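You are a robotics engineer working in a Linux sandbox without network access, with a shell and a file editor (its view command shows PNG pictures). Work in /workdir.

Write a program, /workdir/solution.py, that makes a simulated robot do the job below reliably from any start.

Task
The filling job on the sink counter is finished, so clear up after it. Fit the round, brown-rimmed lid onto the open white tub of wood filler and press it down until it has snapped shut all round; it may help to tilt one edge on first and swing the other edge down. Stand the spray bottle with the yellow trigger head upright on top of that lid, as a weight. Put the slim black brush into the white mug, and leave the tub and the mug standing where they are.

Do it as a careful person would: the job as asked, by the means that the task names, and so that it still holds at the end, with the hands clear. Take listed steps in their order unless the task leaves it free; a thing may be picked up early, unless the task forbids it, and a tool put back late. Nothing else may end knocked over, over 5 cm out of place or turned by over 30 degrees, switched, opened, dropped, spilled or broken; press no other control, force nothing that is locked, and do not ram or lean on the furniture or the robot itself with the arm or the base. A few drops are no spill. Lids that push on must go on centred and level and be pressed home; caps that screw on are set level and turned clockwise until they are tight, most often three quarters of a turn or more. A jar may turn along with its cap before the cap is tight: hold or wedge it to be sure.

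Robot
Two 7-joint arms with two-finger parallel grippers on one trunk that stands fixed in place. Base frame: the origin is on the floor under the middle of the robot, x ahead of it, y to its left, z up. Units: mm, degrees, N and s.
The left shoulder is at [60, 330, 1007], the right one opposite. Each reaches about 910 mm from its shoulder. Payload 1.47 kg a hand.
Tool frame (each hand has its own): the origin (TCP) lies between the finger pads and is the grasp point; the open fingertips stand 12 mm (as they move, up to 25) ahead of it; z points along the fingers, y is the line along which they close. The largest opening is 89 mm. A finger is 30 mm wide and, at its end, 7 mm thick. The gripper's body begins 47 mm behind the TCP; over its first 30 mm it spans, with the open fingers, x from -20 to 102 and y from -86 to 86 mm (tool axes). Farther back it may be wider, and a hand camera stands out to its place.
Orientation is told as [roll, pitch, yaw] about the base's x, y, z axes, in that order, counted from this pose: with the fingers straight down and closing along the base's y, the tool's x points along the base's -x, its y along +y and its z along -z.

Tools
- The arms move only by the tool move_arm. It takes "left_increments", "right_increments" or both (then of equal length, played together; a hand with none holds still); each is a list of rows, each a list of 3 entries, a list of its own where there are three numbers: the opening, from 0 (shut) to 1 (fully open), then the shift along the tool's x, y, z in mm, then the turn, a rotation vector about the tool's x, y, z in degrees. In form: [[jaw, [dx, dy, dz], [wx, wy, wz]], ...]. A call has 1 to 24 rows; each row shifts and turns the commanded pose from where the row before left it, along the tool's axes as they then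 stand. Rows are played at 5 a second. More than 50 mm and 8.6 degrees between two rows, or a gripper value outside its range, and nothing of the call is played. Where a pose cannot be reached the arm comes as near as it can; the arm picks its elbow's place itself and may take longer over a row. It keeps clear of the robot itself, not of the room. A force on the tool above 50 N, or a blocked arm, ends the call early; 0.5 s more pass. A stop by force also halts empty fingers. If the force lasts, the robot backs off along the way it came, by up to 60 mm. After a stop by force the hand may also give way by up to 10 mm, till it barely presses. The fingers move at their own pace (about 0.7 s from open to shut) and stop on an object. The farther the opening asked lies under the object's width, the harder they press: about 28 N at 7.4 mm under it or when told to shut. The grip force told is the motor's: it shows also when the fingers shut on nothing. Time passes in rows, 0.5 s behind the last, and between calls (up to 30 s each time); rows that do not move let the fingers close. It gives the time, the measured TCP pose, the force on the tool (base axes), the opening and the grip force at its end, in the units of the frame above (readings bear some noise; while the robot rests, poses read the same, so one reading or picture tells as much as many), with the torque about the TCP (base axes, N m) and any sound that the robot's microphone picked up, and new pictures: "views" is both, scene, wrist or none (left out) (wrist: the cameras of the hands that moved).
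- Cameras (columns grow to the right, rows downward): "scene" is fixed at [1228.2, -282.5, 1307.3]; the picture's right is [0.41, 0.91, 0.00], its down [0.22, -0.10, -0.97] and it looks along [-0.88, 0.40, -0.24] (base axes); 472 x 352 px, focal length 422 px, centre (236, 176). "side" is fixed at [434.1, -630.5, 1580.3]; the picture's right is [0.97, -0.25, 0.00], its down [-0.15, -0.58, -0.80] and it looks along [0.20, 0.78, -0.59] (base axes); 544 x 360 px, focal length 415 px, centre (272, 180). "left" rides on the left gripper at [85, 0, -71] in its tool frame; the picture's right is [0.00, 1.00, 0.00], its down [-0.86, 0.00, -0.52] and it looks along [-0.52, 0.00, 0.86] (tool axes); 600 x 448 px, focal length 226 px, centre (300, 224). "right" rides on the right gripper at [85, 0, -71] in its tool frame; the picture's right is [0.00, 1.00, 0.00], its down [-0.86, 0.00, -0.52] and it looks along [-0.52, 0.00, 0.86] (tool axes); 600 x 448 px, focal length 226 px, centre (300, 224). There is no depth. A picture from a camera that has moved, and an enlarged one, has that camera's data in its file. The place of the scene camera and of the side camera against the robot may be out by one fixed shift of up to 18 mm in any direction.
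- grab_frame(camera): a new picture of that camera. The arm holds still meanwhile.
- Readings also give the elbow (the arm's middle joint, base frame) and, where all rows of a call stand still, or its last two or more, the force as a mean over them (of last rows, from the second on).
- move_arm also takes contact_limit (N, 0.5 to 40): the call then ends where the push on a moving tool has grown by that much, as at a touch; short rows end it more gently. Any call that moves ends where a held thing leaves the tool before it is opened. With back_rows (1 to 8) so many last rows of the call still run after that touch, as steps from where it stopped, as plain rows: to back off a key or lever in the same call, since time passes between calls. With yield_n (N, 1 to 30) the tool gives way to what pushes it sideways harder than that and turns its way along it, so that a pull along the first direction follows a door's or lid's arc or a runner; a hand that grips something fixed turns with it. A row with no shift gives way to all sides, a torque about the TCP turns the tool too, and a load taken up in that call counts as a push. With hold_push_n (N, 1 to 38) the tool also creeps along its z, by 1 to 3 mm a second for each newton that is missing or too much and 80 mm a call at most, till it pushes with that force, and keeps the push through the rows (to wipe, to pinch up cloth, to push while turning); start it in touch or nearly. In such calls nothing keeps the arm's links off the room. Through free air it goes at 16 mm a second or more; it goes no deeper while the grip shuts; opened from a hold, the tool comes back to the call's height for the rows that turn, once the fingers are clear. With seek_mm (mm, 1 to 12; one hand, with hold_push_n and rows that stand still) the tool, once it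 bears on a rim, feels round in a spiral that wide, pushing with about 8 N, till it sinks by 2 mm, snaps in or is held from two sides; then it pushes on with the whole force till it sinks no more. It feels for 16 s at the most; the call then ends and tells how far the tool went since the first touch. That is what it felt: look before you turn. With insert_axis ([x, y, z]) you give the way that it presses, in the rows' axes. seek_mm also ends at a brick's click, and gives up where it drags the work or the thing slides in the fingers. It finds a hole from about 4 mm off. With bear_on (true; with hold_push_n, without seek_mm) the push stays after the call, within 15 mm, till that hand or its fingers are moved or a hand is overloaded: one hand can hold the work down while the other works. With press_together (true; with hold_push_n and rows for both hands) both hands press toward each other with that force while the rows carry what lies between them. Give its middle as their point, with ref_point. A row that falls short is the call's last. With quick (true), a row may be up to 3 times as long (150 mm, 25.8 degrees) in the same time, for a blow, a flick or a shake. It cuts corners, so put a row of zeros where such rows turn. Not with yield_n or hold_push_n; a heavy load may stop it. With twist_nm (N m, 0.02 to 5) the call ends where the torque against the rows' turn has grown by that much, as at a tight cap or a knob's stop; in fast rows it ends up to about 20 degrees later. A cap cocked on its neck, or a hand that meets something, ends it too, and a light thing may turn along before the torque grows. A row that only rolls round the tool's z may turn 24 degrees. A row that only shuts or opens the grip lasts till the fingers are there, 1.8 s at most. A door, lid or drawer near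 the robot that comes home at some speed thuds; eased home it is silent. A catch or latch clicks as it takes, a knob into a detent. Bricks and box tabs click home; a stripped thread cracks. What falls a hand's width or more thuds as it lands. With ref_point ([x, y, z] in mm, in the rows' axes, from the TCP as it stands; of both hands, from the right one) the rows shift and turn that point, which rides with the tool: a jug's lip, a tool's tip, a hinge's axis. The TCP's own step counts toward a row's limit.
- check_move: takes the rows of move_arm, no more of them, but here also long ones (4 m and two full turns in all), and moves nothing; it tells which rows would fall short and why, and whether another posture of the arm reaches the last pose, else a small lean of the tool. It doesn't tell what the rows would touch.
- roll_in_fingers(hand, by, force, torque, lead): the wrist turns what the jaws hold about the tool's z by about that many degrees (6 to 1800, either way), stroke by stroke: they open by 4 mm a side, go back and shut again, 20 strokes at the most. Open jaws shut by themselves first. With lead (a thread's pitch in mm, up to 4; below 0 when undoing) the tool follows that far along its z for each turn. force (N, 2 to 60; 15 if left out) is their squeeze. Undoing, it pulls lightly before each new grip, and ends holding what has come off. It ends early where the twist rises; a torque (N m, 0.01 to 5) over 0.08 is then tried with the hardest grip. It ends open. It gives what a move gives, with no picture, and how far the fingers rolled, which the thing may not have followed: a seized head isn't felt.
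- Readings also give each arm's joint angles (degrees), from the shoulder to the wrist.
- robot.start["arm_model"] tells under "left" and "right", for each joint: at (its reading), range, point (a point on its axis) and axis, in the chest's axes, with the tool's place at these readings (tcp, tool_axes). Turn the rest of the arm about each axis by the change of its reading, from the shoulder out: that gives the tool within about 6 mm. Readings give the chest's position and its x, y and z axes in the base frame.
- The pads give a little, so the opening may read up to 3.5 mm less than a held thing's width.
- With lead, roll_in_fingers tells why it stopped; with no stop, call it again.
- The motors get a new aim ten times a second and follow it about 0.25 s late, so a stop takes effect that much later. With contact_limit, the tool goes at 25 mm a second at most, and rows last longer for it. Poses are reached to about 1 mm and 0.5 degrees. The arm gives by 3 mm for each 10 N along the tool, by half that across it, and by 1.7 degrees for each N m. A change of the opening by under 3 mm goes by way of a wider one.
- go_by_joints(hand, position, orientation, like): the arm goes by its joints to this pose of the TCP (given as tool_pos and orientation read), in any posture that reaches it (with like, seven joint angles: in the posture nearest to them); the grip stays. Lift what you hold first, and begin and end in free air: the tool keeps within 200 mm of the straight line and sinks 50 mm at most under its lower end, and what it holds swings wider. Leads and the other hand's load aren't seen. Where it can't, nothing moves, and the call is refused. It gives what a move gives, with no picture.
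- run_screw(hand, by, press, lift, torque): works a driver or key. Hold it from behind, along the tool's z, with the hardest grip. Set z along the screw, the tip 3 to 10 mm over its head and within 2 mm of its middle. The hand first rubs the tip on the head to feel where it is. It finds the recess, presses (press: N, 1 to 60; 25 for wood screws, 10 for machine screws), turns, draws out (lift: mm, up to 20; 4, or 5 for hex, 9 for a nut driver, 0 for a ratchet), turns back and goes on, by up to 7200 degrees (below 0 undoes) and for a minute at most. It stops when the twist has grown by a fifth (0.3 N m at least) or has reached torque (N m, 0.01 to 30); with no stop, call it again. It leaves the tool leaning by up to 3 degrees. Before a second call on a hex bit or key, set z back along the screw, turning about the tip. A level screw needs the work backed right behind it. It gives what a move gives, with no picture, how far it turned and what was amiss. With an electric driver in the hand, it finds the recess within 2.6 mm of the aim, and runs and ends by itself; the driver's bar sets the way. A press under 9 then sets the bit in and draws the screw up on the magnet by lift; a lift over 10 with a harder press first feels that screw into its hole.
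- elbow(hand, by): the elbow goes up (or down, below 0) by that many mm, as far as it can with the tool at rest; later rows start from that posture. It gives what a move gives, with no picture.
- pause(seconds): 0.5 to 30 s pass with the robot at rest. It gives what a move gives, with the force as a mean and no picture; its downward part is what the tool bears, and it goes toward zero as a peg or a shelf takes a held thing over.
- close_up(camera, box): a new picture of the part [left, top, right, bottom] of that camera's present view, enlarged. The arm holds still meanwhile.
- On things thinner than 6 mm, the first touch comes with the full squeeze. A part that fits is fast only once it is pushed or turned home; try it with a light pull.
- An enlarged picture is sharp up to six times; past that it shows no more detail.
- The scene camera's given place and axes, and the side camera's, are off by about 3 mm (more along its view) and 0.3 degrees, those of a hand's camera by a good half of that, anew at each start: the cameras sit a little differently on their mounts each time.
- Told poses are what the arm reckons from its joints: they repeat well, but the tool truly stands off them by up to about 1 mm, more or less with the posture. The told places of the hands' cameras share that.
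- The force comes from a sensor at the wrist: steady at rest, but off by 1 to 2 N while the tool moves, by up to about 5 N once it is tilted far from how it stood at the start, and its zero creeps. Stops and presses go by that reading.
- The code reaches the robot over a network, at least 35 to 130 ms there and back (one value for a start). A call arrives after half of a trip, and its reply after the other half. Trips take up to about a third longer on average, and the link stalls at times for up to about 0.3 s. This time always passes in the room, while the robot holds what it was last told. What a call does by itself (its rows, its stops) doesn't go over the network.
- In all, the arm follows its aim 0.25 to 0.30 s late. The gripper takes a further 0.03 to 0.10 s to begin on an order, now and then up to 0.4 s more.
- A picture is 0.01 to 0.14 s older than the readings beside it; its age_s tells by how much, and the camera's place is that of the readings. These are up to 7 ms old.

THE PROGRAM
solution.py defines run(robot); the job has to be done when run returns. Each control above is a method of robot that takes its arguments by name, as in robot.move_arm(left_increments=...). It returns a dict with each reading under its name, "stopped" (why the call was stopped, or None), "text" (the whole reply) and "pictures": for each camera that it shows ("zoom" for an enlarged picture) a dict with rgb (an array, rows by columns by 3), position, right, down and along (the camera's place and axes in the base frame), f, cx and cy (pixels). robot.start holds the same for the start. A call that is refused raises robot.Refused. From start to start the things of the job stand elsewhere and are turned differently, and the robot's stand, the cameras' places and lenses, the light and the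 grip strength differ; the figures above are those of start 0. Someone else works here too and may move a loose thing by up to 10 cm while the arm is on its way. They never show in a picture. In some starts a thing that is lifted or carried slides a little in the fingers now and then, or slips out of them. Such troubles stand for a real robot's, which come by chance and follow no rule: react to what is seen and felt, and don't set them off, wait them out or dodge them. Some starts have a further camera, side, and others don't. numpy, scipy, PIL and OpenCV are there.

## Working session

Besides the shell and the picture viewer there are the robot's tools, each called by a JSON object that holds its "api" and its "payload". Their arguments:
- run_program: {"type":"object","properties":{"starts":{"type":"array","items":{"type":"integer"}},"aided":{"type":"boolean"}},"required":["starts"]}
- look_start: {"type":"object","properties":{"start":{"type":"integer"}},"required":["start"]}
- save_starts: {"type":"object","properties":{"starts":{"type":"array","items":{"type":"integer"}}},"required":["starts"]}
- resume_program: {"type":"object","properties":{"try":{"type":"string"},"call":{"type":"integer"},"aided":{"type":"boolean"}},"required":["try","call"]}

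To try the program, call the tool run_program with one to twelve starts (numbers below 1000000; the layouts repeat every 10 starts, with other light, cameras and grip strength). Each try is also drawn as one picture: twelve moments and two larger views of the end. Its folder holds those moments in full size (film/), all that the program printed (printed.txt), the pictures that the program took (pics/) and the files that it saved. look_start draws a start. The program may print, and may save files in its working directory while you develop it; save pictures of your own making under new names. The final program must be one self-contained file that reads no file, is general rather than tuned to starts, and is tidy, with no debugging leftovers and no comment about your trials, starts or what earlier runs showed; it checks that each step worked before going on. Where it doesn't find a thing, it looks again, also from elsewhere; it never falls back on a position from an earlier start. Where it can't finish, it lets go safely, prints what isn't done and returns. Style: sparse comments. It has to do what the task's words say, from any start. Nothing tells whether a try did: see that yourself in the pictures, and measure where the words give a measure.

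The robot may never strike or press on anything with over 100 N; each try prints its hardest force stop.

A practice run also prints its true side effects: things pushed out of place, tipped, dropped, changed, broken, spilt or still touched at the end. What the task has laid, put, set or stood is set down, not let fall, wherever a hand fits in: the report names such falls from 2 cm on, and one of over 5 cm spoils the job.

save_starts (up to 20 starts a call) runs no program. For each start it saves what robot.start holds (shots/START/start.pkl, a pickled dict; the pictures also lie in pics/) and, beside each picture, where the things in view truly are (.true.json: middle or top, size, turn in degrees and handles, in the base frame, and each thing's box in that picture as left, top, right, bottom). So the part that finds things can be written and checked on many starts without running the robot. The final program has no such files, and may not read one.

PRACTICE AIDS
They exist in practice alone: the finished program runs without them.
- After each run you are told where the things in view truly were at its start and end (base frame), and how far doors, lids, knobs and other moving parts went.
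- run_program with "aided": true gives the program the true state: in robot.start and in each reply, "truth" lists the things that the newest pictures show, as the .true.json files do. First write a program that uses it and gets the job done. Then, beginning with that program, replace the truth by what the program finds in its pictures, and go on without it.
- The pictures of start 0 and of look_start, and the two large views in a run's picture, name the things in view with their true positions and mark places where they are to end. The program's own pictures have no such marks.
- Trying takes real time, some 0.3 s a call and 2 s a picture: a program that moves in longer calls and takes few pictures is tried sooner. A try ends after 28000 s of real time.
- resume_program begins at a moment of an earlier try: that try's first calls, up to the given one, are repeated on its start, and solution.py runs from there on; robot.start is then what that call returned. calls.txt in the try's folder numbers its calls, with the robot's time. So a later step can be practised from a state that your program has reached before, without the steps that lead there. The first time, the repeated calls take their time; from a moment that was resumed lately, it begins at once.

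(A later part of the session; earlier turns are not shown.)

```bash
cd /workdir && cat src/g_job.py
```

```text
# ---------------------------------------------------------------- the job

class Job:
    def __init__(self, robot):
        self.room, self.mishaps = Room(), (Failed, robot.Refused)
        self.things = self.room.things
        self.arms = [Arm(robot, self.room, hand) for hand in HANDS]
        self.arms[0].other, self.arms[1].other = self.arms[::-1]
        self.eyes = Eyes(robot, self.room, self.arms)
        self.waiting = {}
        self.top_felt = False

    def busy(self, arms):
        return [arm for arm in arms if length(arm.pos - self.waiting.get(arm.hand, np.zeros(3))) > 5]

    def glance(self, arm, bearing):
        for way in best_ways(glance_ways(arm, bearing), 15, from_here=True)[:1]:
            arm.play([way.stops[1].pose], 30, 8)

    def survey(self):
        """Look about until the counter and the things on it are found."""
        for i, bearings in enumerate(((-55, 35), (10, -25), (-90, 70), (-25, 5))):
            for arm, bearing in zip(self.arms, bearings):
                self.glance(arm, bearing)
            self.eyes.gather(HANDS)
            if i > 0 and self.eyes.survey():
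                break
        else:
            raise Failed("the lid, the tub, the mug and the bottle are not all to be seen")
        self.withdraw()
        self.eyes.gather(HANDS)
        self.eyes.place_counter()
        self.eyes.look_over()
        self.eyes.find("brush")

    def withdraw(self):
        """Send the free arms to where they are out of the way and watch the counter."""
        middle = at(np.mean(list(self.things.values()), 0), self.room.counter.top + 40)
        for arm in self.busy(arm for arm in self.arms if not arm.load):
            begin(watch_ways(arm, middle), "a place to wait", 25)
            self.waiting[arm.hand] = arm.pos

    def start(self, ways, what, need=6.0):
        """Begin the best way; an arm that is at work goes on if it does nearly as well."""
        own = [way for way in ways if [way.arm] == self.busy(self.arms)]
        if own:
            try:
                return begin(own, what, need, least=45)
            except Failed:
                pass
        self.withdraw()
        return begin(ways, what, need)

    def locate(self, name):
        """Where the thing is now; looks from other places if it is not seen from here."""
        if not self.eyes.find(name):
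            self.withdraw()
            if not self.eyes.find(name, everywhere=True) and not self.look_round(lambda: self.eyes.find(name, everywhere=True)):
                raise Lost(f"the {name} is nowhere to be seen")
        return self.things[name]

    def look_round(self, found):
        """Look at the counter from further places until found() says so."""
        counter, seen = self.room.counter, False
        for v, arm in itertools.product((300, 480, 120), [arm for arm in self.arms if not arm.load]):
            try:
                begin(watch_ways(arm, counter.corner + counter.axes @ [-80, v, 0], (360, 440, 520)), "a place to look from", 25)
            except Failed:
                continue
            seen = found()
            self.withdraw()
            if seen:
                break
        return seen

    def drift(self, name):
        """How far the thing stands from where it was last seen."""
        before = self.things[name]
        return self.locate(name) - before

    def has_moved(self, name, tolerance=8.0):
        """Whether the thing is seen elsewhere; a hand that hides it does not count as that."""
        before = self.things[name]
        if self.eyes.find(name) and length((self.things[name] - before)[:2]) > tolerance:
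            return True
        self.things[name] = before
        return False

    # The lid

    def pinch_spot(self):
        """A place at the front edge that the lid can slide to and be pinched at."""
        counter, lid = self.room.counter, self.things["lid"]
        best = (-np.inf, None)
        for along in (0, 40, -40, 80, -80, 120, 160, -120, 200, 250):
            spot = lid + counter.edge * along + counter.inward * (LID_INSET - counter.inset(lid))
            path = np.linspace(lid, spot, 12) + UP * 5
            gaps = np.min([self.room.thing_distance(name, path) for name in self.things if name != "lid"]
                          + [counter.SINK_U - counter.local(path)[:, 0]], 0) - LID_R
            if not LID_R < (spot - counter.corner) @ counter.edge < counter.EDGE_LENGTH - LID_R:
                continue
            self.things["lid"] = spot
            ways = best_ways(lid_ways(self.arms, self.room, spot), 3)
            self.things["lid"] = lid
            if ways:
                worth = ways[0].worth - 0.05 * abs(along) + 2 * min(0, gaps.min() - min(gaps[0], 8))
                best = max(best, (worth, spot), key=lambda pair: pair[0])
            if best[0] > 45:
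                break
        if best[1] is None:
            raise Failed("there is no place at the counter's edge where the lid can be pinched")
        return best[1]

    def touch(self, way, spot, above=8.0, below=6.0):
        """Feel with the fingertips for the surface at the spot; gives its height."""
        arm = way.arm
        arm.move((spot + way.offset + UP * above, arm.aim[1]), step=15)
        if not arm.feel(-UP * (above + below)):
            arm.shift(UP * 45)
            raise Failed("the fingertips did not meet the lid")
        return arm.pos[2] - way.offset[2]

    def slide_lid(self):
        """Slide the lid until its rim overhangs the counter's edge."""
        counter = self.room.counter
        spot, way = self.pinch_spot(), None
        for _ in range(10):
            lid = self.things["lid"]
            if abs(counter.inset(lid) - LID_INSET) < 3 and abs((spot - lid) @ counter.edge) < 20:
                return
            finger = UP * (1.5 if self.room.upturned else LID_H) + counter.inward * 12
            if not way:
                way = self.start(fingertip_ways(self.arms, [lid + finger, spot + finger], ["lid", "counter"]), "the lid")
                if length(self.drift("lid")) > 15:
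                    raise Failed("the lid was moved")
            height = self.touch(way, self.things["lid"] + finger, *(() if self.top_felt else (18, 14)))
            if self.has_moved("lid"):
                way.arm.shift(UP * 50)
                raise Failed("the lid was moved")
            if not self.top_felt:
                self.room.set_top(height - finger[2] + 0.3)
                self.eyes.place_counter()
                self.top_felt, counter = True, self.room.counter
                spot = at(spot + counter.inward * (LID_INSET - counter.inset(spot)), counter.top)
            way.arm.shift(-UP * 5.5)
            way.arm.shift(at(spot - self.things["lid"], 0), step=6)
            way.arm.shift(UP * 50)
            self.things["lid"] = spot
            if length(self.drift("lid")) > 40:
                way = None
        raise Failed("the lid would not slide to the counter's edge")

    def lay_lid_back(self, arm, pos, rot):
        """Stand the held lid's far edge where it lay and let the near edge down on the lower finger."""
        lid, ahead, high = arm.load, rot[:, 2], self.room.counter.top + TUB_H + CARRY
        lean, arc = np.clip(lid.droop, 0, 68), []
        for share in np.linspace(1, 0, 7):
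            rim = pos + rot @ PINCH + ahead * LID_R - turn(np.cross(UP, ahead), lean * share) @ ahead * 2 * LID_R
            tipped = turn(np.cross(UP, ahead), (lean - lid.droop) * share) @ rot
            arc.append((rim - tipped @ (lid.middle * share + PINCH * (1 - share) - [0, 0, LID_R]), tipped))
        arm.move((at(arm.aim[0], high), arm.aim[1]), (at(arc[0][0], high), rot), (arc[0][0] + UP * 25, arc[0][1]), step=15, degrees=4)
        arm.feel(-UP * 32, 3.0, 3.0)
        arm.release(24)
        arm.move(*arc[1:], step=4)
        arm.shift(-ahead * 50, step=8)

    def take_lid(self):
        """Pinch the overhanging rim and bring the lid high over the tub."""
        way = self.start(lid_ways(self.arms, self.room, self.things["lid"]), "the lid's rim", 3)
        arm, (before, pinch, lift, *carry, _, _) = way.arm, way.stops
        if self.has_moved("lid", 6):
            raise Failed("the lid was moved")
        if not arm.play([pinch.pose], 6, 5, contact_limit=6) or self.has_moved("lid", 6):
            arm.move(before.pose, step=10)
            raise Failed("the lid did not come between the fingers")
        lift.load.middle, lift.load.droop = PINCH, 0.0
        arm.take(lift.load, 6, 13, lambda: self.lay_lid_back(arm, *way.back))
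        arm.move(lift.pose, step=8)
        arm.move(*[stop.pose for stop in carry], step=20)
        return arm

    def hook_lid(self, arm):
        """Hook the held lid's far edge on the tub, swing the near edge down and let go."""
        lid, (start, rot) = arm.load, arm.aim

        def hooked(tilt, over, high):
            return hooked_pose(self.things["tub"], rot, lid.middle, lid.droop, tilt, over, high)

        for _ in range(8):
            over_tub = self.eyes.held_lid(arm)
            if lid.droop > STEEPEST:
                raise Failed("the lid has swung down in the fingers")
            hover, tilt = hooked(0, 0, max(HOVER, 16 + 2 * LID_R * math.sin(math.radians(lid.droop)))), max(20, lid.droop)
            if over_tub and length(hover[0] - arm.aim[0]) > 8:
                arm.move(hover, step=15)
                continue
            if over_tub:
                droop = lid.droop
                arm.move(hooked(tilt, 12, 20), step=10, degrees=4)
                arm.move(hooked(tilt, 12, -3), hooked(20, 12, -3), hooked(20, 7, -1), step=3)
                arm.move(hooked(20, -2, 0.5), step=1.5)
                arm.move(hooked(HOOKED, -1, 0.5), step=2, degrees=1.5)
                if self.eyes.held_lid(arm) and length((hooked(HOOKED, -1, 0.5)[0] - arm.aim[0])[:2]) < 8:
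                    if lid.droop < droop - 1.5:
                        arm.move(hooked(HOOKED, 5, 0.5), hooked(HOOKED, -1.5, 0.5), step=1.5, degrees=1.5)
                    break
                arm.shift(UP * 35, step=10)
            arm.move((at(arm.aim[0], start[2]), rot), step=15, degrees=5)
            self.locate("tub")
            arm.move(hooked(0, 0, CARRY), step=20)
        else:
            raise Failed("the lid could not be lined up with the tub")
        arm.shift(UP * 2)
        arm.release(17)
        self.things["lid"] = self.things["tub"] + UP * (SEATED_H - LID_H)
        arm.shift(-arm.aim[1][:, 2] * 35, step=3)
        arm.shift(-rot[:, 2] * 25 + UP * 30)

    def nudge_lid(self, low):
        """Push in the side of the lid that hangs over the tub's rim."""
        far = max(2, (self.things["lid"] - self.things["tub"]) @ low) + 4
        way = self.start(nudge_ways(self.arms, self.things["lid"], low, far), "the lid's low side")
        if not self.has_moved("lid"):
            way.arm.move(way.stops[1].pose, step=10)
            way.arm.play([way.stops[2].pose], 2, 5, contact_limit=8)
            way.arm.move(way.stops[1].pose, way.stops[0].pose, step=10)
        self.locate("lid")

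    def press(self, way, spot):
        """Press on the spot with about 27 N; gives its height under that force."""
        arm = way.arm
        arm.move((spot + way.offset + UP * 3, arm.aim[1]), step=15)
        rest = arm.force[2]
        for depth in (14, 6, 3, 3):
            if not arm.play([(arm.aim[0] - UP * depth, arm.aim[1])], 2.5, 5) or arm.force[2] - rest > 24:
                break
        height = arm.pos[2] - way.offset[2]
        arm.move((spot + way.offset + UP * 8, arm.aim[1]), step=8)
        return height

    def press_lid(self):
        """Centre the lid on the tub and press it until it has snapped shut all round."""
        top = self.room.counter.top
        for attempt in range(6):
            middle = self.things["lid"] + UP * LID_H
            way = self.start(fingertip_ways(self.arms, [middle, *ring(middle, 44, 4)], ["lid", "tub"]), "the lid on the tub")
            arm, drift = way.arm, self.drift("lid")
            if self.things["lid"][2] < top + TUB_H / 2:
                raise Failed("the lid has come off the tub")
            if length(drift) > 15:
                continue
            if self.room.low_side is not None and length((self.things["lid"] - self.things["tub"])[:2]) > 4 and attempt < 4:
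                self.nudge_lid(self.room.low_side)
                continue
            middle = at(middle + drift, top + SEATED_H)
            heights = []
            for spot in ring(middle, 44, 4):
                heights.append(self.touch(way, spot, 16 if len(heights) < 2 else max(heights) + 4 - middle[2] + np.ptp(heights)))
                arm.shift(UP * 18)
            print("rim", np.array(heights) - top)  #dbg
            if np.ptp(heights) > 1.3 and attempt < 4:
                arm.shift(UP * 30)
                self.nudge_lid(unit(np.array([heights[2] - heights[0], heights[3] - heights[1], 1e-6])))
                continue
            middle[2] = np.mean(heights)
            heights = [self.press(way, spot) - top for spot in (middle, *ring(middle, 44, 4))]
            arm.shift(UP * 35)
            print("pressed", np.array(heights), self.room.sound)  #dbg
            if self.room.sound != "pop" and max(heights) < SHUT_H + (3.0 if self.room.sound else -1.5):
                self.things["lid"] = at(self.things["lid"], top + SHUT_H - LID_H)
                self.things["tub"] = at(self.things["lid"], top)
                return
        raise Failed("the lid has not snapped shut")

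    def close_tub(self):
        if self.locate("lid")[2] < self.room.counter.top + TUB_H / 2:
            self.locate("tub")
            self.slide_lid()
            self.hook_lid(self.take_lid())
        self.press_lid()

    # The bottle

    def swing(self, arm):
        """How far to the side the held bottle's weight hangs from where it should, and whether the hand bears it."""
        force, moment = (arm.weigh() - arm.load.tare) @ arm.rot.T
        if force[2] > -3:
            return np.zeros(3), False
        return at(np.cross(force, moment) / (force @ force) - arm.rot[:, 2] * NECK_AHEAD, 0), True

    def bear(self, arm, pose):
        """Carry the bottle to the pose, and feel on the way whether it still hangs as it was taken."""
        for part in between(arm.aim, pose, 80, 40):
            arm.move(part, step=20, degrees=4)
            swing, borne = self.swing(arm)
            print("swing", swing, borne, arm.opening)  #dbg
            if not borne or length(swing) > 25 or arm.opening < arm.held_width - 5:
                raise Failed("the bottle has slid in the fingers")

    def lower_bottle(self, arm, lowest):
        """Lower the hand, to this height at most, until it no longer bears the bottle; tells whether it came to that."""
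        for _ in range(6):
            arm.feel(UP * (lowest - arm.aim[0][2]), 4.0, 3.0)
            arm.shift(-UP * 1.5)
            print("lowered", arm.pos[2] - lowest, ((arm.weigh() - arm.load.tare) @ arm.rot.T)[0], arm.opening)  #dbg
            if not self.swing(arm)[1]:
                return True
            if arm.aim[0][2] < lowest:
                break
        return False

    def leave_bottle(self, arm, level):
        """Let go of the bottle that stands at this level; the fingers first sink from under its head if it has slid."""
        tare, slid = arm.load.tare, arm.pos[2] - level - NECK_H
        arm.load = None
        for opening in np.linspace(arm.opening, 76, max(1, round(slid / 9)) + 1)[1:]:
            arm.asked = opening
            arm.shift(-UP * (slid / round(slid / 9) if slid > 9 else 0), step=3)
        for _ in range(3):
            push = ((arm.weigh() - tare) @ arm.rot.T)[0, 2]
            if abs(push) < 2.5:
                break
            arm.shift(UP * math.copysign(6, push), step=3)
        arm.shift(-unit(at(arm.aim[1][:, 2], 0)) * 85, step=10)

    def stand_bottle_back(self, arm, foot, grasp, above):
        """Stand the held bottle plumb near where it was taken."""
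        pos, rot = above.pose
        swing = rot @ arm.rot.T @ self.swing(arm)[0]
        if length(swing) > 28:
            rot = turn(np.cross(UP, swing), min(25, math.degrees(length(swing) / 170))) @ rot
        arm.move((at(pos, arm.aim[0][2]), rot), step=20, degrees=4)
        self.lower_bottle(arm, grasp.pose[0][2] - 8)
        self.things["bottle"] = foot + at(pos - grasp.pose[0], 0)
        self.leave_bottle(arm, foot[2])

    def take_bottle(self, goal):
        way = self.start(bottle_ways(self.arms, self.room, goal), "the bottle", 4)
        arm, (before, grasp, lift, rise, *_) = way.arm, way.stops
        drift, foot = self.drift("bottle"), self.things["bottle"]
        if length(drift) > 10:
            raise Failed("the bottle was moved")
        for stop in (before, grasp, lift, rise):
            stop.pose = (stop.pose[0] + drift, stop.pose[1])
        arm.move(before.pose)
        for pose in between(before.pose, grasp.pose, 30, 5):
            if not arm.play([pose], 10, 5, contact_limit=4) or self.has_moved("bottle"):
                arm.move(before.pose, step=10)
                raise Failed("the bottle did not come between the fingers")
        arm.take(lift.load, NECK_WIDTH - 8, NECK_WIDTH + 6, lambda: self.stand_bottle_back(arm, foot, grasp, lift))
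        arm.move(lift.pose, step=5)
        self.bear(arm, rise.pose)
        return way

    def stand_bottle(self):
        self.withdraw()
        goal = self.locate("lid") + UP * LID_H
        if length(self.locate("bottle") - goal) < CENTRED:
            return
        if self.room.sound == "pop" and self.things["bottle"][2] < goal[2] - 20:
            self.close_tub()
            return self.stand_bottle()
        self.eyes.find("mug")
        way = self.take_bottle(goal)
        arm, above = way.arm, way.stops[-3]
        for _ in range(3):
            drift = at(self.things["lid"] - goal, 0)
            self.bear(arm, (above.pose[0] + drift, above.pose[1]))
            if self.has_moved("lid"):
                continue
            if self.lower_bottle(arm, above.pose[0][2] - BOTTLE_GAP - 8) and not self.has_moved("lid", 12):
                break
            arm.move((above.pose[0] + drift, above.pose[1]), step=10)
        else:
            raise Failed("the bottle did not come to stand on the lid")
        print("down", arm.pos - way.stops[-2].pose[0])  #dbg
        self.things["bottle"] = goal + drift
        self.leave_bottle(arm, goal[2])
        self.withdraw()
        if length(self.locate("lid") + UP * LID_H - self.locate("bottle")) > CENTRED:
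            raise Failed("the bottle does not stand on the middle of the lid")

    # The brush

    def brush_way(self, straight=True):
        """The best way to pinch the brush among those that let it go into the mug, or None."""
        mug, best, worth = self.things["mug"], None, -np.inf
        for pick in best_ways(brush_pick_ways(self.arms, self.room, END_GRIPS), 5, enough=30)[:40]:
            if worth > pick.worth - 20:
                break
            ways = brush_carry_ways(pick.arm, mug, pick.load, pick.stops) if straight else brush_drop_ways(pick.arm, mug, pick.load)
            for way in best_ways(ways, 5, enough=1)[:1]:
                if way.worth - pick.cost > worth:
                    best, worth = Way(pick.arm, way.stops if straight else pick.stops, grip=pick.grip), way.worth - pick.cost
        return best

    def lay_brush(self, arm, above, down):
        """Lay the held brush on the counter, with the hand going from the stop above to the place down."""
        if length(arm.aim[0] - above.pose[0]) > 1:
            begin([Way(arm, [above])], "a place for the brush", 0)
        arm.feel(down - above.pose[0] - UP * 4, 3.0, 3.0)
        arm.release(BRUSH_GAP)
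        arm.shift((above.pose[0] - down) * 2.5, step=10)

    def take_brush(self, way):
        way = begin([way], "the brush", 5)
        arm, axis = way.arm, self.room.brush_axis
        if length(self.drift("brush")) > 10 or axis @ self.room.brush_axis < 0.98:
            raise Failed("the brush was moved")
        pos, rot = brush_grip(self.room, *way.grip)
        back = way.stops[0].pose[0] - way.stops[1].pose[0]
        load = brush_load(self.room, way.grip[0], (pos, rot))
        above = Stop(pos + back * 0.45, rot, 10, ["counter"], load)
        if arm.play([above.pose], 6, 5, contact_limit=5) and not self.has_moved("brush"):
            if arm.play([(pos + UP * 5, rot)], 5, 5, contact_limit=5) and arm.feel(-UP * 8):
                arm.shift(UP * 1.0)
            if arm.pos[2] < pos[2] + 4 and not self.has_moved("brush"):
                print("brush", way.grip, arm.hand, arm.pos - pos)  #dbg
                arm.take(load, 4, 13, lambda: self.lay_brush(arm, above, pos))
                del self.things["brush"]
                arm.move(above.pose, step=10)
                return arm
        arm.move((pos + back, rot), step=12)
        raise Failed("the brush did not come between the fingers")

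    def shift_brush(self):
        """Take a brush that lies awkwardly out into the open."""
        for pick in best_ways(brush_pick_ways(self.arms, self.room, ANY_GRIPS), 5)[:10]:
            for way in best_ways(brush_shift_ways(self.room, pick), 5, enough=1)[:1]:
                arm = self.take_brush(way)
                arm.shift(way.by, step=12)
                self.lay_brush(arm, Stop(*arm.aim, 10), arm.aim[0] + way.stops[1].pose[0] - way.stops[2].pose[0])
                return self.withdraw()
        self.push_brush()

    def push_way(self):
        """The way to push the brush after which it is easiest to pinch."""
        lying, rated = (self.things["brush"], self.room.brush_axis), []
        for spots, after in list(brush_pushes(self.room)):
            for way in best_ways(fingertip_ways(self.arms, spots, ["brush", "counter"], (0, 15, 30, 45)), 4, enough=1)[:1]:
                self.things["brush"], self.room.brush_axis = after
                picks = best_ways(brush_pick_ways(self.arms, self.room, END_GRIPS), 5, enough=1)
                self.things["brush"], self.room.brush_axis = lying
                nearest = min(length(after[0] - arm.chain.shoulder) for arm in self.arms)
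                way.after = after  #dbg
                rated.append((0.3 * way.worth - 0.1 * nearest + (picks[0].worth if picks else -100), way))
        if not rated:
            raise Failed("there is no way to take the brush")
        return max(rated, key=lambda pair: pair[0])[1]

    def push_brush(self):
        """Push a brush that cannot be pinched where it lies over the counter."""
        way = begin([self.push_way()], "the brush", 4)
        arm, (above, first, last, _) = way.arm, (stop.pose[0] for stop in way.stops)
        if not self.has_moved("brush"):
            arm.feel(first - UP * 6 - above)
            arm.shift(UP * 2)
            arm.feel(last - first, 8.0, 4.0)
            arm.shift(unit(first - last) * 10)
            arm.shift(UP * 45)
        self.withdraw()

    def carry_brush(self, arm):
        """Bring the held brush over the mug; gives the stops over it, in it and away from it."""
        mug, here = self.things["mug"], Stop(*arm.aim, 10, ["counter", "mug", "tub", "wall"], arm.load)
        for way in best_ways(brush_carry_ways(arm, mug, arm.load, [here]), 3, from_here=True)[:1]:
            arm.move(*[stop.pose for stop in way.stops[1:4]], step=20, degrees=6)
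            return way.stops[3:]
        arm.shift(UP * 30)
        return begin(brush_drop_ways(arm, mug, arm.load), "the mug").stops

    def stow_brush(self):
        self.withdraw()
        self.locate("mug")
        if "brush" not in self.things and self.eyes.brush_in_mug():
            return
        if self.room.handle is None:
            self.eyes.find_handle()
        for straight in (True, True, False):
            self.locate("brush")
            way = self.brush_way(straight)
            if way:
                break
            self.shift_brush()
        else:
            raise Failed("there is no way to bring the brush into the mug")
        arm = self.take_brush(way)
        for attempt in range(7):
            above, (pos, rot), (away, _) = (stop.pose for stop in self.carry_brush(arm))
            swing, drift = self.eyes.held_brush(arm), self.drift("mug")
            if swing > 4 or length(drift) > 12:
                continue
            arm.move((above[0] + drift, rot))
            met = arm.feel(pos + drift - UP * 8 - arm.aim[0], 2.0, 4)
            print("in mug", met, arm.pos - pos - drift, arm.opening)  #dbg
            if met and arm.pos[2] < pos[2] + 6 + 2 * attempt and not self.has_moved("mug", 15):
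                break
            arm.move((above[0] + drift, rot), step=10)
        else:
            raise Failed("the brush did not go into the mug")
        arm.shift(UP * 2)
        arm.release(22)
        arm.shift(away - pos, step=8)
        self.withdraw()
        self.locate("mug")
        if not self.eyes.brush_in_mug() and not self.look_round(self.eyes.brush_in_mug):
            raise Failed("the brush is not seen in the mug")

    # Mishaps

    def recover(self):
        """Set down what is held, where it was taken or else where it is, bring the arms back and look about."""
        for attempt in range(4):
            try:
                for arm in self.arms:
                    if arm.load and attempt < 2:
                        arm.load.put_back()
                    elif arm.load:
                        arm.feel(-UP * 300, 4.0, 4.0)
                        arm.release(arm.opening + 25)
                        arm.shift(-arm.aim[1][:, 2] * 60)
                self.withdraw()
                return self.eyes.look_over()
            except self.mishaps as trouble:
                print(trouble)

    def persist(self, step, patience=8):
        """Do the step, beginning anew after each mishap; tells whether it got done."""
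        while patience > 0:
            try:
                step()
                return True
            except self.mishaps as trouble:
                print(trouble)
                patience -= 4 if isinstance(trouble, Lost) else 1
                self.recover()
        return False
```

```bash
cd /workdir && cat src/b_room.py src/d_motion.py src/h_run.py && cat t_plan2.py t_plan.py
```

```text
class Counter:
    """The sink counter; u runs along the wall and v towards it, from the corner of the slanting front edge."""

    EDGE = heading(125.2)
    INWARD = heading(35.2)
    EDGE_LENGTH, LEFT_END, SINK_U, SINK_V, WALL_V = 615.0, -355.0, 85.0, 33.0, 578.0

    def __init__(self, corner, degrees):
        self.corner, self.degrees = np.array(corner, float), degrees
        self.top = self.corner[2]
        self.axes = turn(UP, degrees)
        self.edge, self.inward = self.axes @ self.EDGE, self.axes @ self.INWARD

    def local(self, points):
        return (points - self.corner) @ self.axes

    def inset(self, points):
        """How far inside the front edge."""
        return (points - self.corner) @ self.inward

    def margin(self, points):
        """How far inside the outline of the flat top."""
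        u, v, _ = np.moveaxis(self.local(points), -1, 0)
        return np.min([self.inset(points), v, u - self.LEFT_END, self.SINK_U - u, self.WALL_V - v], 0)

    def top_distance(self, points):
        u, v, h = np.moveaxis(self.local(points), -1, 0)
        outside = np.max([-self.inset(points) - 6 * (h < -4), -v - 6, self.LEFT_END - u], 0)
        return np.minimum(corner_distance(outside, h), corner_distance(np.maximum(self.SINK_U - u, -v), h - 9))

    def wall_distance(self, points):
        u, v, h = np.moveaxis(self.local(points), -1, 0)
        jamb = corner_distance(u - self.LEFT_END - 20, self.WALL_V - 35 - v)
        tap = corner_distance(np.maximum(270 - u, 320 - v), h - 170)
        return np.min([self.WALL_V - v, jamb, tap], 0)


def corner_distance(a, b):
    """Signed distance from the region where both a and b are negative."""
    return np.hypot(np.maximum(a, 0), np.maximum(b, 0)) + np.minimum(np.maximum(a, b), 0)


class Room:
    """The counter and the things on it, each by the middle of its foot."""

    SHAPES = {"lid": [(LID_R, 0, LID_H)], "tub": [(TUB_R, 0, TUB_H)], "mug": [(MUG_R, 0, MUG_H)],
              "bottle": [(BOTTLE_R, 0, 150), (28, 150, 222), (42, 222, BOTTLE_H)]}

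    def __init__(self):
        self.counter = None
        self.things = {}
        self.brush_axis = self.handle = None  # the ways that the brush's head and the mug's handle point
        self.trigger = np.zeros(3)  # and the bottle's trigger
        self.upturned = False  # whether the lid lies on its face
        self.low_side = None  # where it hangs over, if it lies askew on the tub
        self.sound = None  # what was last heard of the lid: a snap as it shuts, a pop as it comes off

    def set_top(self, top):
        """Put the counter, and the things with it, at this height."""
        rise = UP * (top - self.counter.top)
        self.counter.corner, self.counter.top = self.counter.corner + rise, top
        for name in self.things:
            self.things[name] = self.things[name] + rise

    def solids(self, skip):
        """Convex sets of points that cover the standing things."""
        return [np.vstack([ring(foot + UP * h, r) for h in heights]) for name, foot in self.things.items()
                if name not in skip for r, *heights in self.SHAPES.get(name, [])]

    def thing_distance(self, name, points):
        offset = points - self.things[name]
        if name == "brush":
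            along = np.clip(offset @ self.brush_axis, -BRUSH_L / 2, BRUSH_L / 2)
            return np.linalg.norm(offset - along[..., None] * self.brush_axis, axis=-1) - 2 * BRUSH_R
        parts = [(offset, *shape) for shape in self.SHAPES[name]]
        if name == "mug":
            parts.append((offset, 76, 0, 72) if self.handle is None else (offset - self.handle * 56, 22, 0, 72))
        return np.min([corner_distance(np.hypot(p[..., 0], p[..., 1]) - r, np.maximum(low - p[..., 2], p[..., 2] - high))
                       for p, r, low, high in parts], 0)

    def distance(self, points, skip=()):
        x, y, z = np.moveaxis(points, -1, 0)
        found = [np.hypot(x + 135, y) - 35, corner_distance(x - 170, z - 750),
                 corner_distance(np.hypot(x - 60, np.abs(y) - 330) - 65, z - 980)]
        if self.counter and "wall" not in skip:
            found.append(self.counter.wall_distance(points))
        if self.counter and "counter" not in skip:
            found.append(self.counter.top_distance(points))
        found += [self.thing_distance(name, points) for name in self.things if name not in skip]
        return np.min(found, 0)


# ---------------------------------------------------------------- motion

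class Stop:
    """A pose on a way, with the opening, the load and the things it may touch on the way to it."""

    def __init__(self, pos, rot, opening, touch=(), load=None):
        self.pose, self.opening, self.touch, self.load = (pos, rot), opening, tuple(touch), load


class Load:
    """A held thing, as points in the tool frame."""

    def __init__(self, name, points, pose):
        self.name, self.points = name, (points - pose[0]) @ pose[1]


class Way:
    """One way to do a step: its stops, a cost, and whatever the step wants to keep with it."""

    def __init__(self, arm, stops, cost=0.0, **notes):
        self.arm, self.stops, self.cost, self.posture = arm, stops, cost, None
        self.__dict__.update(notes)


class Arm:
    def __init__(self, robot, room, hand):
        self.robot, self.room, self.hand = robot, room, hand
        self.chain = Chain(robot.start, hand)
        self.other = self.load = self.held_width = None
        self.random = np.random.default_rng(0)
        self.read(robot.start)
        self.aim, self.asked = (self.pos, self.rot), min(self.opening, MAX_OPENING)

    def read(self, reply):
        self.reply = reply
        for sound in re.findall(r"\b(snap|pop)\b", reply["text"].partition("heard:")[2].partition("\n")[0]):
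            self.room.sound = sound
        self.pos = np.array(reply[self.hand + "_tool_pos"], float)
        self.rot = Rotation.from_euler("xyz", reply[self.hand + "_orientation"], degrees=True).as_matrix() @ TOOL_DOWN
        self.force = np.array(reply[self.hand + "_ft_force"], float)
        self.moment = np.array(reply[self.hand + "_moment"], float) * 1000
        self.opening = reply[self.hand + "_opening"]
        self.posture = np.radians(reply[self.hand + "_joint angles"])
        return reply

    # Clearance

    def bulk(self):
        """Balls that cover this arm, its hand and its load as they stand."""
        centres = self.chain.balls(self.posture[None])[0][0]
        extra = np.array([[0, 0, -115], [0, 0, -65], [0, 0, 0], [92, 0, -78]])
        radii = [70, 60 + 0.35 * self.opening, 28 + 0.4 * self.opening, 32]
        if self.load:
            extra = np.vstack([extra, self.load.points[::3]])
            radii += [20] * len(self.load.points[::3])
        return np.vstack([centres, self.pos + extra @ self.rot.T]), np.concatenate([Chain.RADII, radii])

    def solids(self):
        """Convex sets of points that cover the arm and its hand."""
        ball = unit(box_points((-1, -1, -1), (1, 1, 1), 1))
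        balls = [centre + ball * radius for centre, radius in zip(self.chain.balls(self.posture[None])[0][0], Chain.RADII)]
        links = [np.vstack(balls[i:i + 2]) for i in (0, 1, 2, 3, 4, 5, 6, 8, 9)]
        return links + [self.pos + part @ self.rot.T for part in hand_solids(self.opening)]

    def other_distance(self, points):
        centres, radii = self.other.bulk()
        flat = points.reshape(-1, 3)
        squares = (flat ** 2).sum(1)[:, None] - 2 * flat @ centres.T + (centres ** 2).sum(1)
        return (np.sqrt(np.maximum(squares, 0)) - radii).min(1).reshape(points.shape[:-1]) - 10

    def hand_clearance(self, pos, rot, opening, touch=(), load=None):
        held = (load.name,) if load else ()
        body, fingers = hand_points(round(opening))
        parts = [(body, held), (fingers, touch + held)] + ([(load.points, touch + held)] if load else [])
        least = np.full(len(pos), np.inf)
        for points, skip in parts:
            placed = pos[:, None] + points @ rot.transpose(0, 2, 1)
            least = np.minimum(least, self.room.distance(placed, skip).min(1))
            least = np.minimum(least, self.other_distance(placed[:, ::3]).min(1))
        return least

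    def link_clearance(self, q, load=None):
        centres, tcp, tool = self.chain.balls(q)
        outer, radii = centres[:, 3:], Chain.RADII[3:]
        skip = (load.name,) if load else ()
        least = (np.minimum(self.room.distance(outer, skip), self.other_distance(outer)) - radii).min(1)
        hand = tcp[:, None] + np.array([[0, 0, -250], [0, 0, -100], [0, 0, -10], [92, 0, -78]]) @ tool.transpose(0, 2, 1)
        gaps = np.linalg.norm(hand[:, :, None] - centres[:, None, :4], axis=3) - Chain.RADII[:4]
        least = np.minimum(least, (gaps - np.array([60, 70, 50, 35])[:, None]).min((1, 2)))
        fold = np.linalg.norm(hand[:, 1:, None] - centres[:, None, 4:6], axis=3) - Chain.RADII[4:6]
        return np.minimum(least, (fold - np.array([62, 50, 35])[:, None]).min((1, 2)))

    def clearance(self, q):
        """Room around the whole arm as it is now equipped, in these postures."""
        tcp, tool = self.chain.forward(q)[:2]
        return np.minimum(self.link_clearance(q, self.load) + 15,
                          self.hand_clearance(tcp, tool, max(self.asked, self.opening), (), self.load))

    # Planning

    def trace(self, stops):
        """The poses along the stops, and the hand's least clearance on them."""
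        poses, least = [], np.inf
        for before, stop in zip([None] + stops, stops):
            part = between(before.pose, stop.pose, 30, 10) if before else [stop.pose]
            pos, rot = (np.array(column) for column in zip(*part))
            least = min(least, self.hand_clearance(pos, rot, stop.opening, stop.touch, stop.load).min())
            poses += part
        return poses, least

    def rate(self, ways, from_here):
        """Give each way its best first posture and a worth; -inf where the arm cannot follow it."""
        seeds = self.posture[None] if from_here else np.vstack([self.posture, self.chain.seeds(self.random, 11)])
        owner = np.repeat(np.arange(len(ways)), len(seeds))
        longest = max(len(way.poses) for way in ways)
        padded = [way.poses + way.poses[-1:] * (longest - len(way.poses)) for way in ways]
        pos = np.array([[pose[0] for pose in poses] for poses in padded])
        rot = np.array([[pose[1] for pose in poses] for poses in padded])
        q, fine = self.chain.solve(np.tile(seeds, (len(ways), 1)), pos[owner, 0], rot[owner, 0], 30)
        first, room, slack = q, np.full(len(q), 40.0), np.full(len(q), 25.0)
        held = next((stop.load for stop in ways[0].stops if stop.load), None)
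        for i in range(longest):
            q, first, owner, room, slack = (a[fine] for a in (q, first, owner, room, slack))
            if not len(q):
                break
            before = q
            q, fine = self.chain.solve(q, pos[owner, i], rot[owner, i], 5)
            room, slack = np.minimum(room, self.link_clearance(q, held)), np.minimum(slack, self.chain.slack(q))
            fine &= (room > 0) & (slack > 2) & (np.abs(q - before).max(1) < 0.6)
        for way in ways:
            way.worth = -np.inf
        for i in np.nonzero(fine[:len(q)])[0]:
            way = ways[owner[i]]
            worth = way.merit + 0.5 * room[i] + 0.8 * slack[i] - 1.5 * length(first[i] - self.posture)
            if worth > way.worth:
                way.worth, way.posture = worth, first[i]

    def route(self, goal):
        """Postures to pass on a free way to the goal, or None."""
        start = self.posture
        near = np.minimum(self.clearance(np.array([start, goal])) - 3, 30)

        def free(path):
            q = np.vstack([np.linspace(a, b, math.ceil(np.abs(b - a).max() / 0.06) + 1) for a, b in zip(path, path[1:])])
            need = np.minimum(near[0] + 40 * np.abs(q - start).max(1), near[1] + 40 * np.abs(q - goal).max(1))
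            need = np.minimum(need, 30)
            return all((self.clearance(q[part]) >= need[part]).all() for part in (slice(None, None, 6), slice(None)))

        def backed(q):
            tcp, tool = self.chain.forward(np.tile(q, (24, 1)))[:2]
            shift = self.random.uniform(0, 1, (24, 3)) * [160, 220, 150]
            home = unit(at(self.chain.shoulder - tcp[0], 0))
            tcp = tcp - tool[:, :, 2] * shift[:, :1] + UP * shift[:, 1:2] + home * shift[:, 2:]
            moved, fine = self.chain.solve(np.tile(q, (24, 1)), tcp, tool, 12)
            return [p for p in moved[fine] if free([q, p])] + [q]

        if free([start, goal]):
            return [goal]
        outs, ins = backed(start), backed(goal)
        for spread in (0.0, 0.3, 0.6, 1.0):
            paths = []
            for _ in range(60):
                a, b = outs[self.random.integers(len(outs))], ins[self.random.integers(len(ins))]
                via = np.clip((a + b) / 2 + self.random.normal(0, spread, 7), self.chain.low + 0.1, self.chain.high - 0.1)
                paths.append([start, a, via, b, goal] if spread else [start, a, b, goal])
            for path in sorted(paths, key=lambda path: np.linalg.norm(np.diff(path, axis=0), axis=1).sum()):
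                if free(path):
                    return path[1:]
        return None

    # Acting

    def travel(self, path, pose):
        """Go through the postures, in hops short enough to keep to the planned way, and end at the pose."""
        hops = []
        for a, b in zip([self.posture] + path, path):
            hops += list(np.linspace(a, b, math.ceil(np.abs(b - a).max() / 0.9) + 1)[1:])
        for hop in hops:
            pos, rot = (part[0] for part in self.chain.forward(hop[None])[:2])
            try:
                reply = self.read(self.robot.go_by_joints(hand=self.hand, position=pos.tolist(),
                                                          orientation=orientation(rot), like=np.degrees(hop).tolist()))
            except self.robot.Refused:
                tcp, tool = self.chain.forward(np.linspace(self.posture, hop, 8)[1:])[:2]
                self.move(*zip(tcp, tool))
                continue
            self.aim = (pos, rot)
            self.check_hold()
            if reply["stopped"] or length(self.pos - pos) > 5:
                self.aim = (self.pos, self.rot)
                raise Failed(f"the {self.hand} arm was stopped on its way")
        if length(self.aim[0] - pose[0]) > 0.7 or angle_between(self.aim[1], pose[1]) > 0.3:
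            self.move(pose)

    def play(self, poses, step, degrees, **options):
        """Send the hand along the poses; tells whether it went all the way."""
        way = []
        for pose in poses:
            way += between(way[-1] if way else self.aim, pose, step, degrees)
        for i in range(0, len(way), 24):
            part = [self.aim] + way[i:i + 24]
            rows = [[self.asked / MAX_OPENING, (a[1].T @ (b[0] - a[0])).tolist(),
                     Rotation.from_matrix(a[1].T @ b[1]).as_rotvec(degrees=True).tolist()] for a, b in zip(part, part[1:])]
            reply = self.read(self.robot.move_arm(**{self.hand + "_increments": rows}, **options))
            self.check_hold()
            if reply["stopped"] or "out of reach" in reply["text"] or length(self.pos - part[-1][0]) > 40:
                self.aim = (self.pos, self.rot)
                return False
            self.aim = part[-1]
        return True

    def move(self, *poses, step=30, degrees=7):
        if not self.play(poses, step, degrees):
            raise Failed(f"the {self.hand} hand did not get there ({self.reply['stopped'] or 'out of reach'})")

    def shift(self, by, step=30):
        self.move((self.aim[0] + by, self.aim[1]), step=step)

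    def feel(self, by, limit=2.0, step=1.5):
        """Shift until something is met; tells whether it was."""
        start, rot = self.aim
        if self.play([(start + by, rot)], step, 5, contact_limit=limit):
            return False
        if not self.reply["stopped"]:
            raise Failed(f"the {self.hand} hand is at the end of its reach")
        self.aim = (start + unit(by) * (unit(by) @ (self.pos - start)), rot)
        return True

    def grip(self, opening):
        self.asked = float(opening)
        self.play([self.aim], 1, 1)
        return self.opening

    def take(self, load, least, most, put_back):
        """Shut the fingers on a thing of about this width; put_back() is to undo that after a mishap."""
        before, tare = self.asked, self.weigh()
        if not least < self.grip(0) < most:
            self.grip(before)
            self.shift(-self.aim[1][:, 2] * 45, step=10)
            raise Failed(f"the fingers did not close on the {load.name}")
        load.put_back, load.tare = put_back, tare
        self.load, self.held_width = load, self.opening

    def check_hold(self):
        if self.load and self.opening < self.held_width * 0.4:
            name, self.load, self.aim = self.load.name, None, (self.pos, self.rot)
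            self.play([(self.pos + UP * 25 - self.rot[:, 2] * 25, self.rot)], 12, 5)
            raise Failed(f"the {name} slipped out of the fingers")

    def release(self, opening):
        self.load = None
        self.grip(opening)

    def weigh(self):
        """The steady force and moment on the tool, in its own axes."""
        self.read(self.robot.pause(seconds=0.6))
        self.check_hold()
        return np.array([self.force, self.moment]) @ self.rot


def best_ways(ways, need=6.0, from_here=False, enough=6):
    """The ways that are free and within reach, best first; the poorer ones are left out once there are enough."""
    for way in ways:
        way.poses, clearance = way.arm.trace(way.stops)
        way.merit = min(clearance, 25) * 1.5 - way.cost if clearance >= need else -np.inf
    ways = sorted((way for way in ways if way.merit > -np.inf), key=lambda way: -way.merit)
    good = []
    for i in range(0, len(ways), 60):
        for arm in {way.arm.hand: way.arm for way in ways[i:i + 60]}.values():
            arm.rate([way for way in ways[i:i + 60] if way.arm is arm], from_here)
        good += [way for way in ways[i:i + 60] if way.worth > -np.inf]
        if len(good) >= enough and max(way.worth for way in good) > ways[i:i + 60][-1].merit + 28:
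            break
    return sorted(good, key=lambda way: -way.worth)


def begin(ways, what, need=6.0, least=-np.inf):
    """Take the best way that can be got to, and go to its first stop."""
    for way in [way for way in best_ways(ways, need)[:8] if way.worth > least]:
        arm, first = way.arm, way.stops[0]
        if not arm.load and first.opening < arm.asked - 1:
            arm.grip(first.opening)
        path = arm.route(way.posture)
        if path:
            arm.travel(path, first.pose)
            if not arm.load and first.opening > arm.asked + 1:
                arm.grip(first.opening)
            return way
    raise Failed(f"no free way to {what}")


def run(robot):
    job = Job(robot)
    try:
        job.survey()
    except job.mishaps as trouble:
        print(f"Nothing is done: {trouble}.")
        return
    shut = job.persist(job.close_tub)
    weighted = shut and job.persist(job.stand_bottle)
    stowed = job.persist(job.stow_brush)
    weighted = weighted and job.persist(job.stand_bottle)  # only looks, if the bottle still stands there
    shut = shut and job.room.sound != "pop"
    for done, what in ((shut, "shutting the tub"), (weighted, "standing the bottle on the lid"),
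                       (stowed, "putting the brush into the mug")):
        print(f"{'Done' if done else 'Not done'}: {what}.")
from t_plan import *
def cases(s,far=90):
    for b in range(0,360,30):
        job=setup(s); shut(job); job.things['bottle']=job.things['tub']+UP*SHUT_H; room=job.room
        p=room.things['brush']+heading(b)*far; pts=p+np.linspace(-72,72,7)[:,None]*room.brush_axis
        if room.counter.margin(pts).min()<0 or min(room.thing_distance(k,pts+UP*4).min() for k in ('tub','mug'))<8: continue
        room.things['brush']=p; yield b,job
def plan(job):
    w=job.brush_way()
    if w: return 'ok %s %s'%(w.arm.hand,w.grip)
    for pick in best_ways(brush_pick_ways(job.arms,job.room,ANY_GRIPS),5)[:10]:
        ws=best_ways(brush_shift_ways(job.room,pick),5,enough=1)
        if ws:
            job.things['brush']=job.things['brush']+ws[0].by; w=job.brush_way() or job.brush_way(False)
            return 'shift ok' if w else 'FAIL after shift'
    return 'FAIL no pick'
if __name__=='__main__':
  for s in map(int,sys.argv[1:]):
    for b,job in cases(s):
        t0=time.time(); p=job.things['brush']; print(s,b,p,job.room.counter.local(p)[:2],plan(job),'%.0fs'%(time.time()-t0),flush=True)
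from devworld import *
import pickle,json,sys,time,lib
np.set_printoptions(precision=0,suppress=True)
def setup(s):
    S=pickle.load(open('/workdir/shots/%d/start.pkl'%s,'rb')); T={}
    for c in S['pictures']: T.update({t['name']:t for t in json.load(open('/workdir/shots/%d/pics/000_%s.true.json'%(s,c)))['things']})
    r=Fake(S); r.Refused=KeyError
    room,_=make(r,T); job=Job(r); job.room.counter=room.counter; job.things.update(room.things); job.room.brush_axis=room.brush_axis
    job.room.handle=heading(T[NAMES['mug']]['yaw'])
    middle=at(np.mean(list(job.things.values()),0),985)
    for a in job.arms: put(a,best_ways(watch_ways(a,middle),25)[0].posture)
    return job
def put(a,q):
    a.posture=q; p,R=a.chain.forward(q[None])[:2]; a.pos,a.rot=p[0],R[0]; a.aim=(p[0],R[0])
RAD={'lid':58,'tub':56,'mug':47,'bottle':44,'brush':12}
def shuffle(job,name,rng,far=100):
    room=job.room; old=room.things[name]
    for _ in range(500):
        p=old+heading(rng.uniform(0,360))*rng.uniform(40,far); ax=heading(rng.uniform(0,360))
        pts=p+(np.linspace(-72,72,7)[:,None]*ax if name=='brush' else np.zeros((1,3)))
        if room.counter.margin(pts).min()<RAD[name]+3: continue
        if all((room.thing_distance(k,pts+UP*4).min() if k=='brush' else np.linalg.norm((pts-room.things[k])[:,:2],axis=1).min()-RAD[k])>RAD[name]+3 for k in room.things if k!=name and not(name=='tub' and k=='lid' and room.things['lid'][2]>1000)):
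            room.things[name]=p
            if name=='brush': room.brush_axis=ax
            return True
def shut(job): job.things['lid']=job.things['tub']+UP*(SHUT_H-LID_H)
if __name__=='__main__':
  what=sys.argv[1]; n=int(sys.argv[2]); rng=np.random.default_rng(int(sys.argv[3]))
  for s in range(int(sys.argv[4]),int(sys.argv[5])):
    for k in range(n):
        job=setup(s); t0=time.time(); moved=''
        if what=='brush':
            shut(job); job.things['bottle']=job.things['tub']+UP*SHUT_H
            if k: moved=('brush','brush','mug')[k%3]; shuffle(job,moved,rng)
            try:
                w=job.brush_way()
                if not w:
                    moved2=None
                    for pick in best_ways(brush_pick_ways(job.arms,job.room,ANY_GRIPS),5)[:10]:
                        ws=best_ways(brush_shift_ways(job.room,pick),5,enough=1)
                        if ws: moved2=ws[0].by; break
                    if moved2 is None: raise Failed('no shift %s %s'%(length((job.things['brush']-job.things['mug'])[:2]),job.room.counter.local(job.things['brush']+np.array([[-72],[72]])*job.room.brush_axis)[:,:2].ravel()))
                    print('   shift',moved2); job.things['brush']=job.things['brush']+moved2; w=job.brush_way()
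                    if not w: raise Failed('after shift')
                out=(w.arm.hand,w.grip,len(w.stops),round(w.worth),round(angle_between(w.stops[1].pose[1],w.stops[-1].pose[1])))
            except Failed as e: out='FAIL %s'%e
        if what=='bottle':
            if k: moved=('bottle','bottle','tub')[k%3]; shuffle(job,moved,rng)
            shut(job); w=best_ways(bottle_ways(job.arms,job.room,job.things['tub']+UP*SHUT_H),4)
            out=(w[0].arm.hand,len(w),round(w[0].worth),'head',round(azimuth(w[0].stops[1].pose[1][:,2])-job.room.counter.degrees)) if w else 'FAIL'
        if what in('lid','flip'):
            job.room.upturned=what=='flip'
            if k: moved=('lid','tub')[k%2]; shuffle(job,moved,rng)
            try:
                spot=job.pinch_spot(); f=UP*LID_H+job.room.counter.inward*10; a=best_ways(fingertip_ways(job.arms,[job.things['lid']+f,spot+f],['lid'])); d=length(spot-job.things['lid'])
                job.things['lid']=spot; w=best_ways(lid_ways(job.arms,job.room,spot),3); shut(job); m=job.things['lid']+UP*LID_H
                b=best_ways(fingertip_ways(job.arms,[m,*ring(m,44,4)],['lid','tub']))
                out=(round(d),[(x[0].arm.hand,round(x[0].worth)) if x else 'FAIL' for x in (a,w,b)],w and round(azimuth(w[0].stops[1].pose[1][:,2])-azimuth(job.room.counter.inward)),len(w))
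            except Failed as e: out='FAIL %s'%e
        print(s,moved,moved and job.room.counter.local(job.things[moved])[:2],out,'%.0fs'%(time.time()-t0),flush=True)
```

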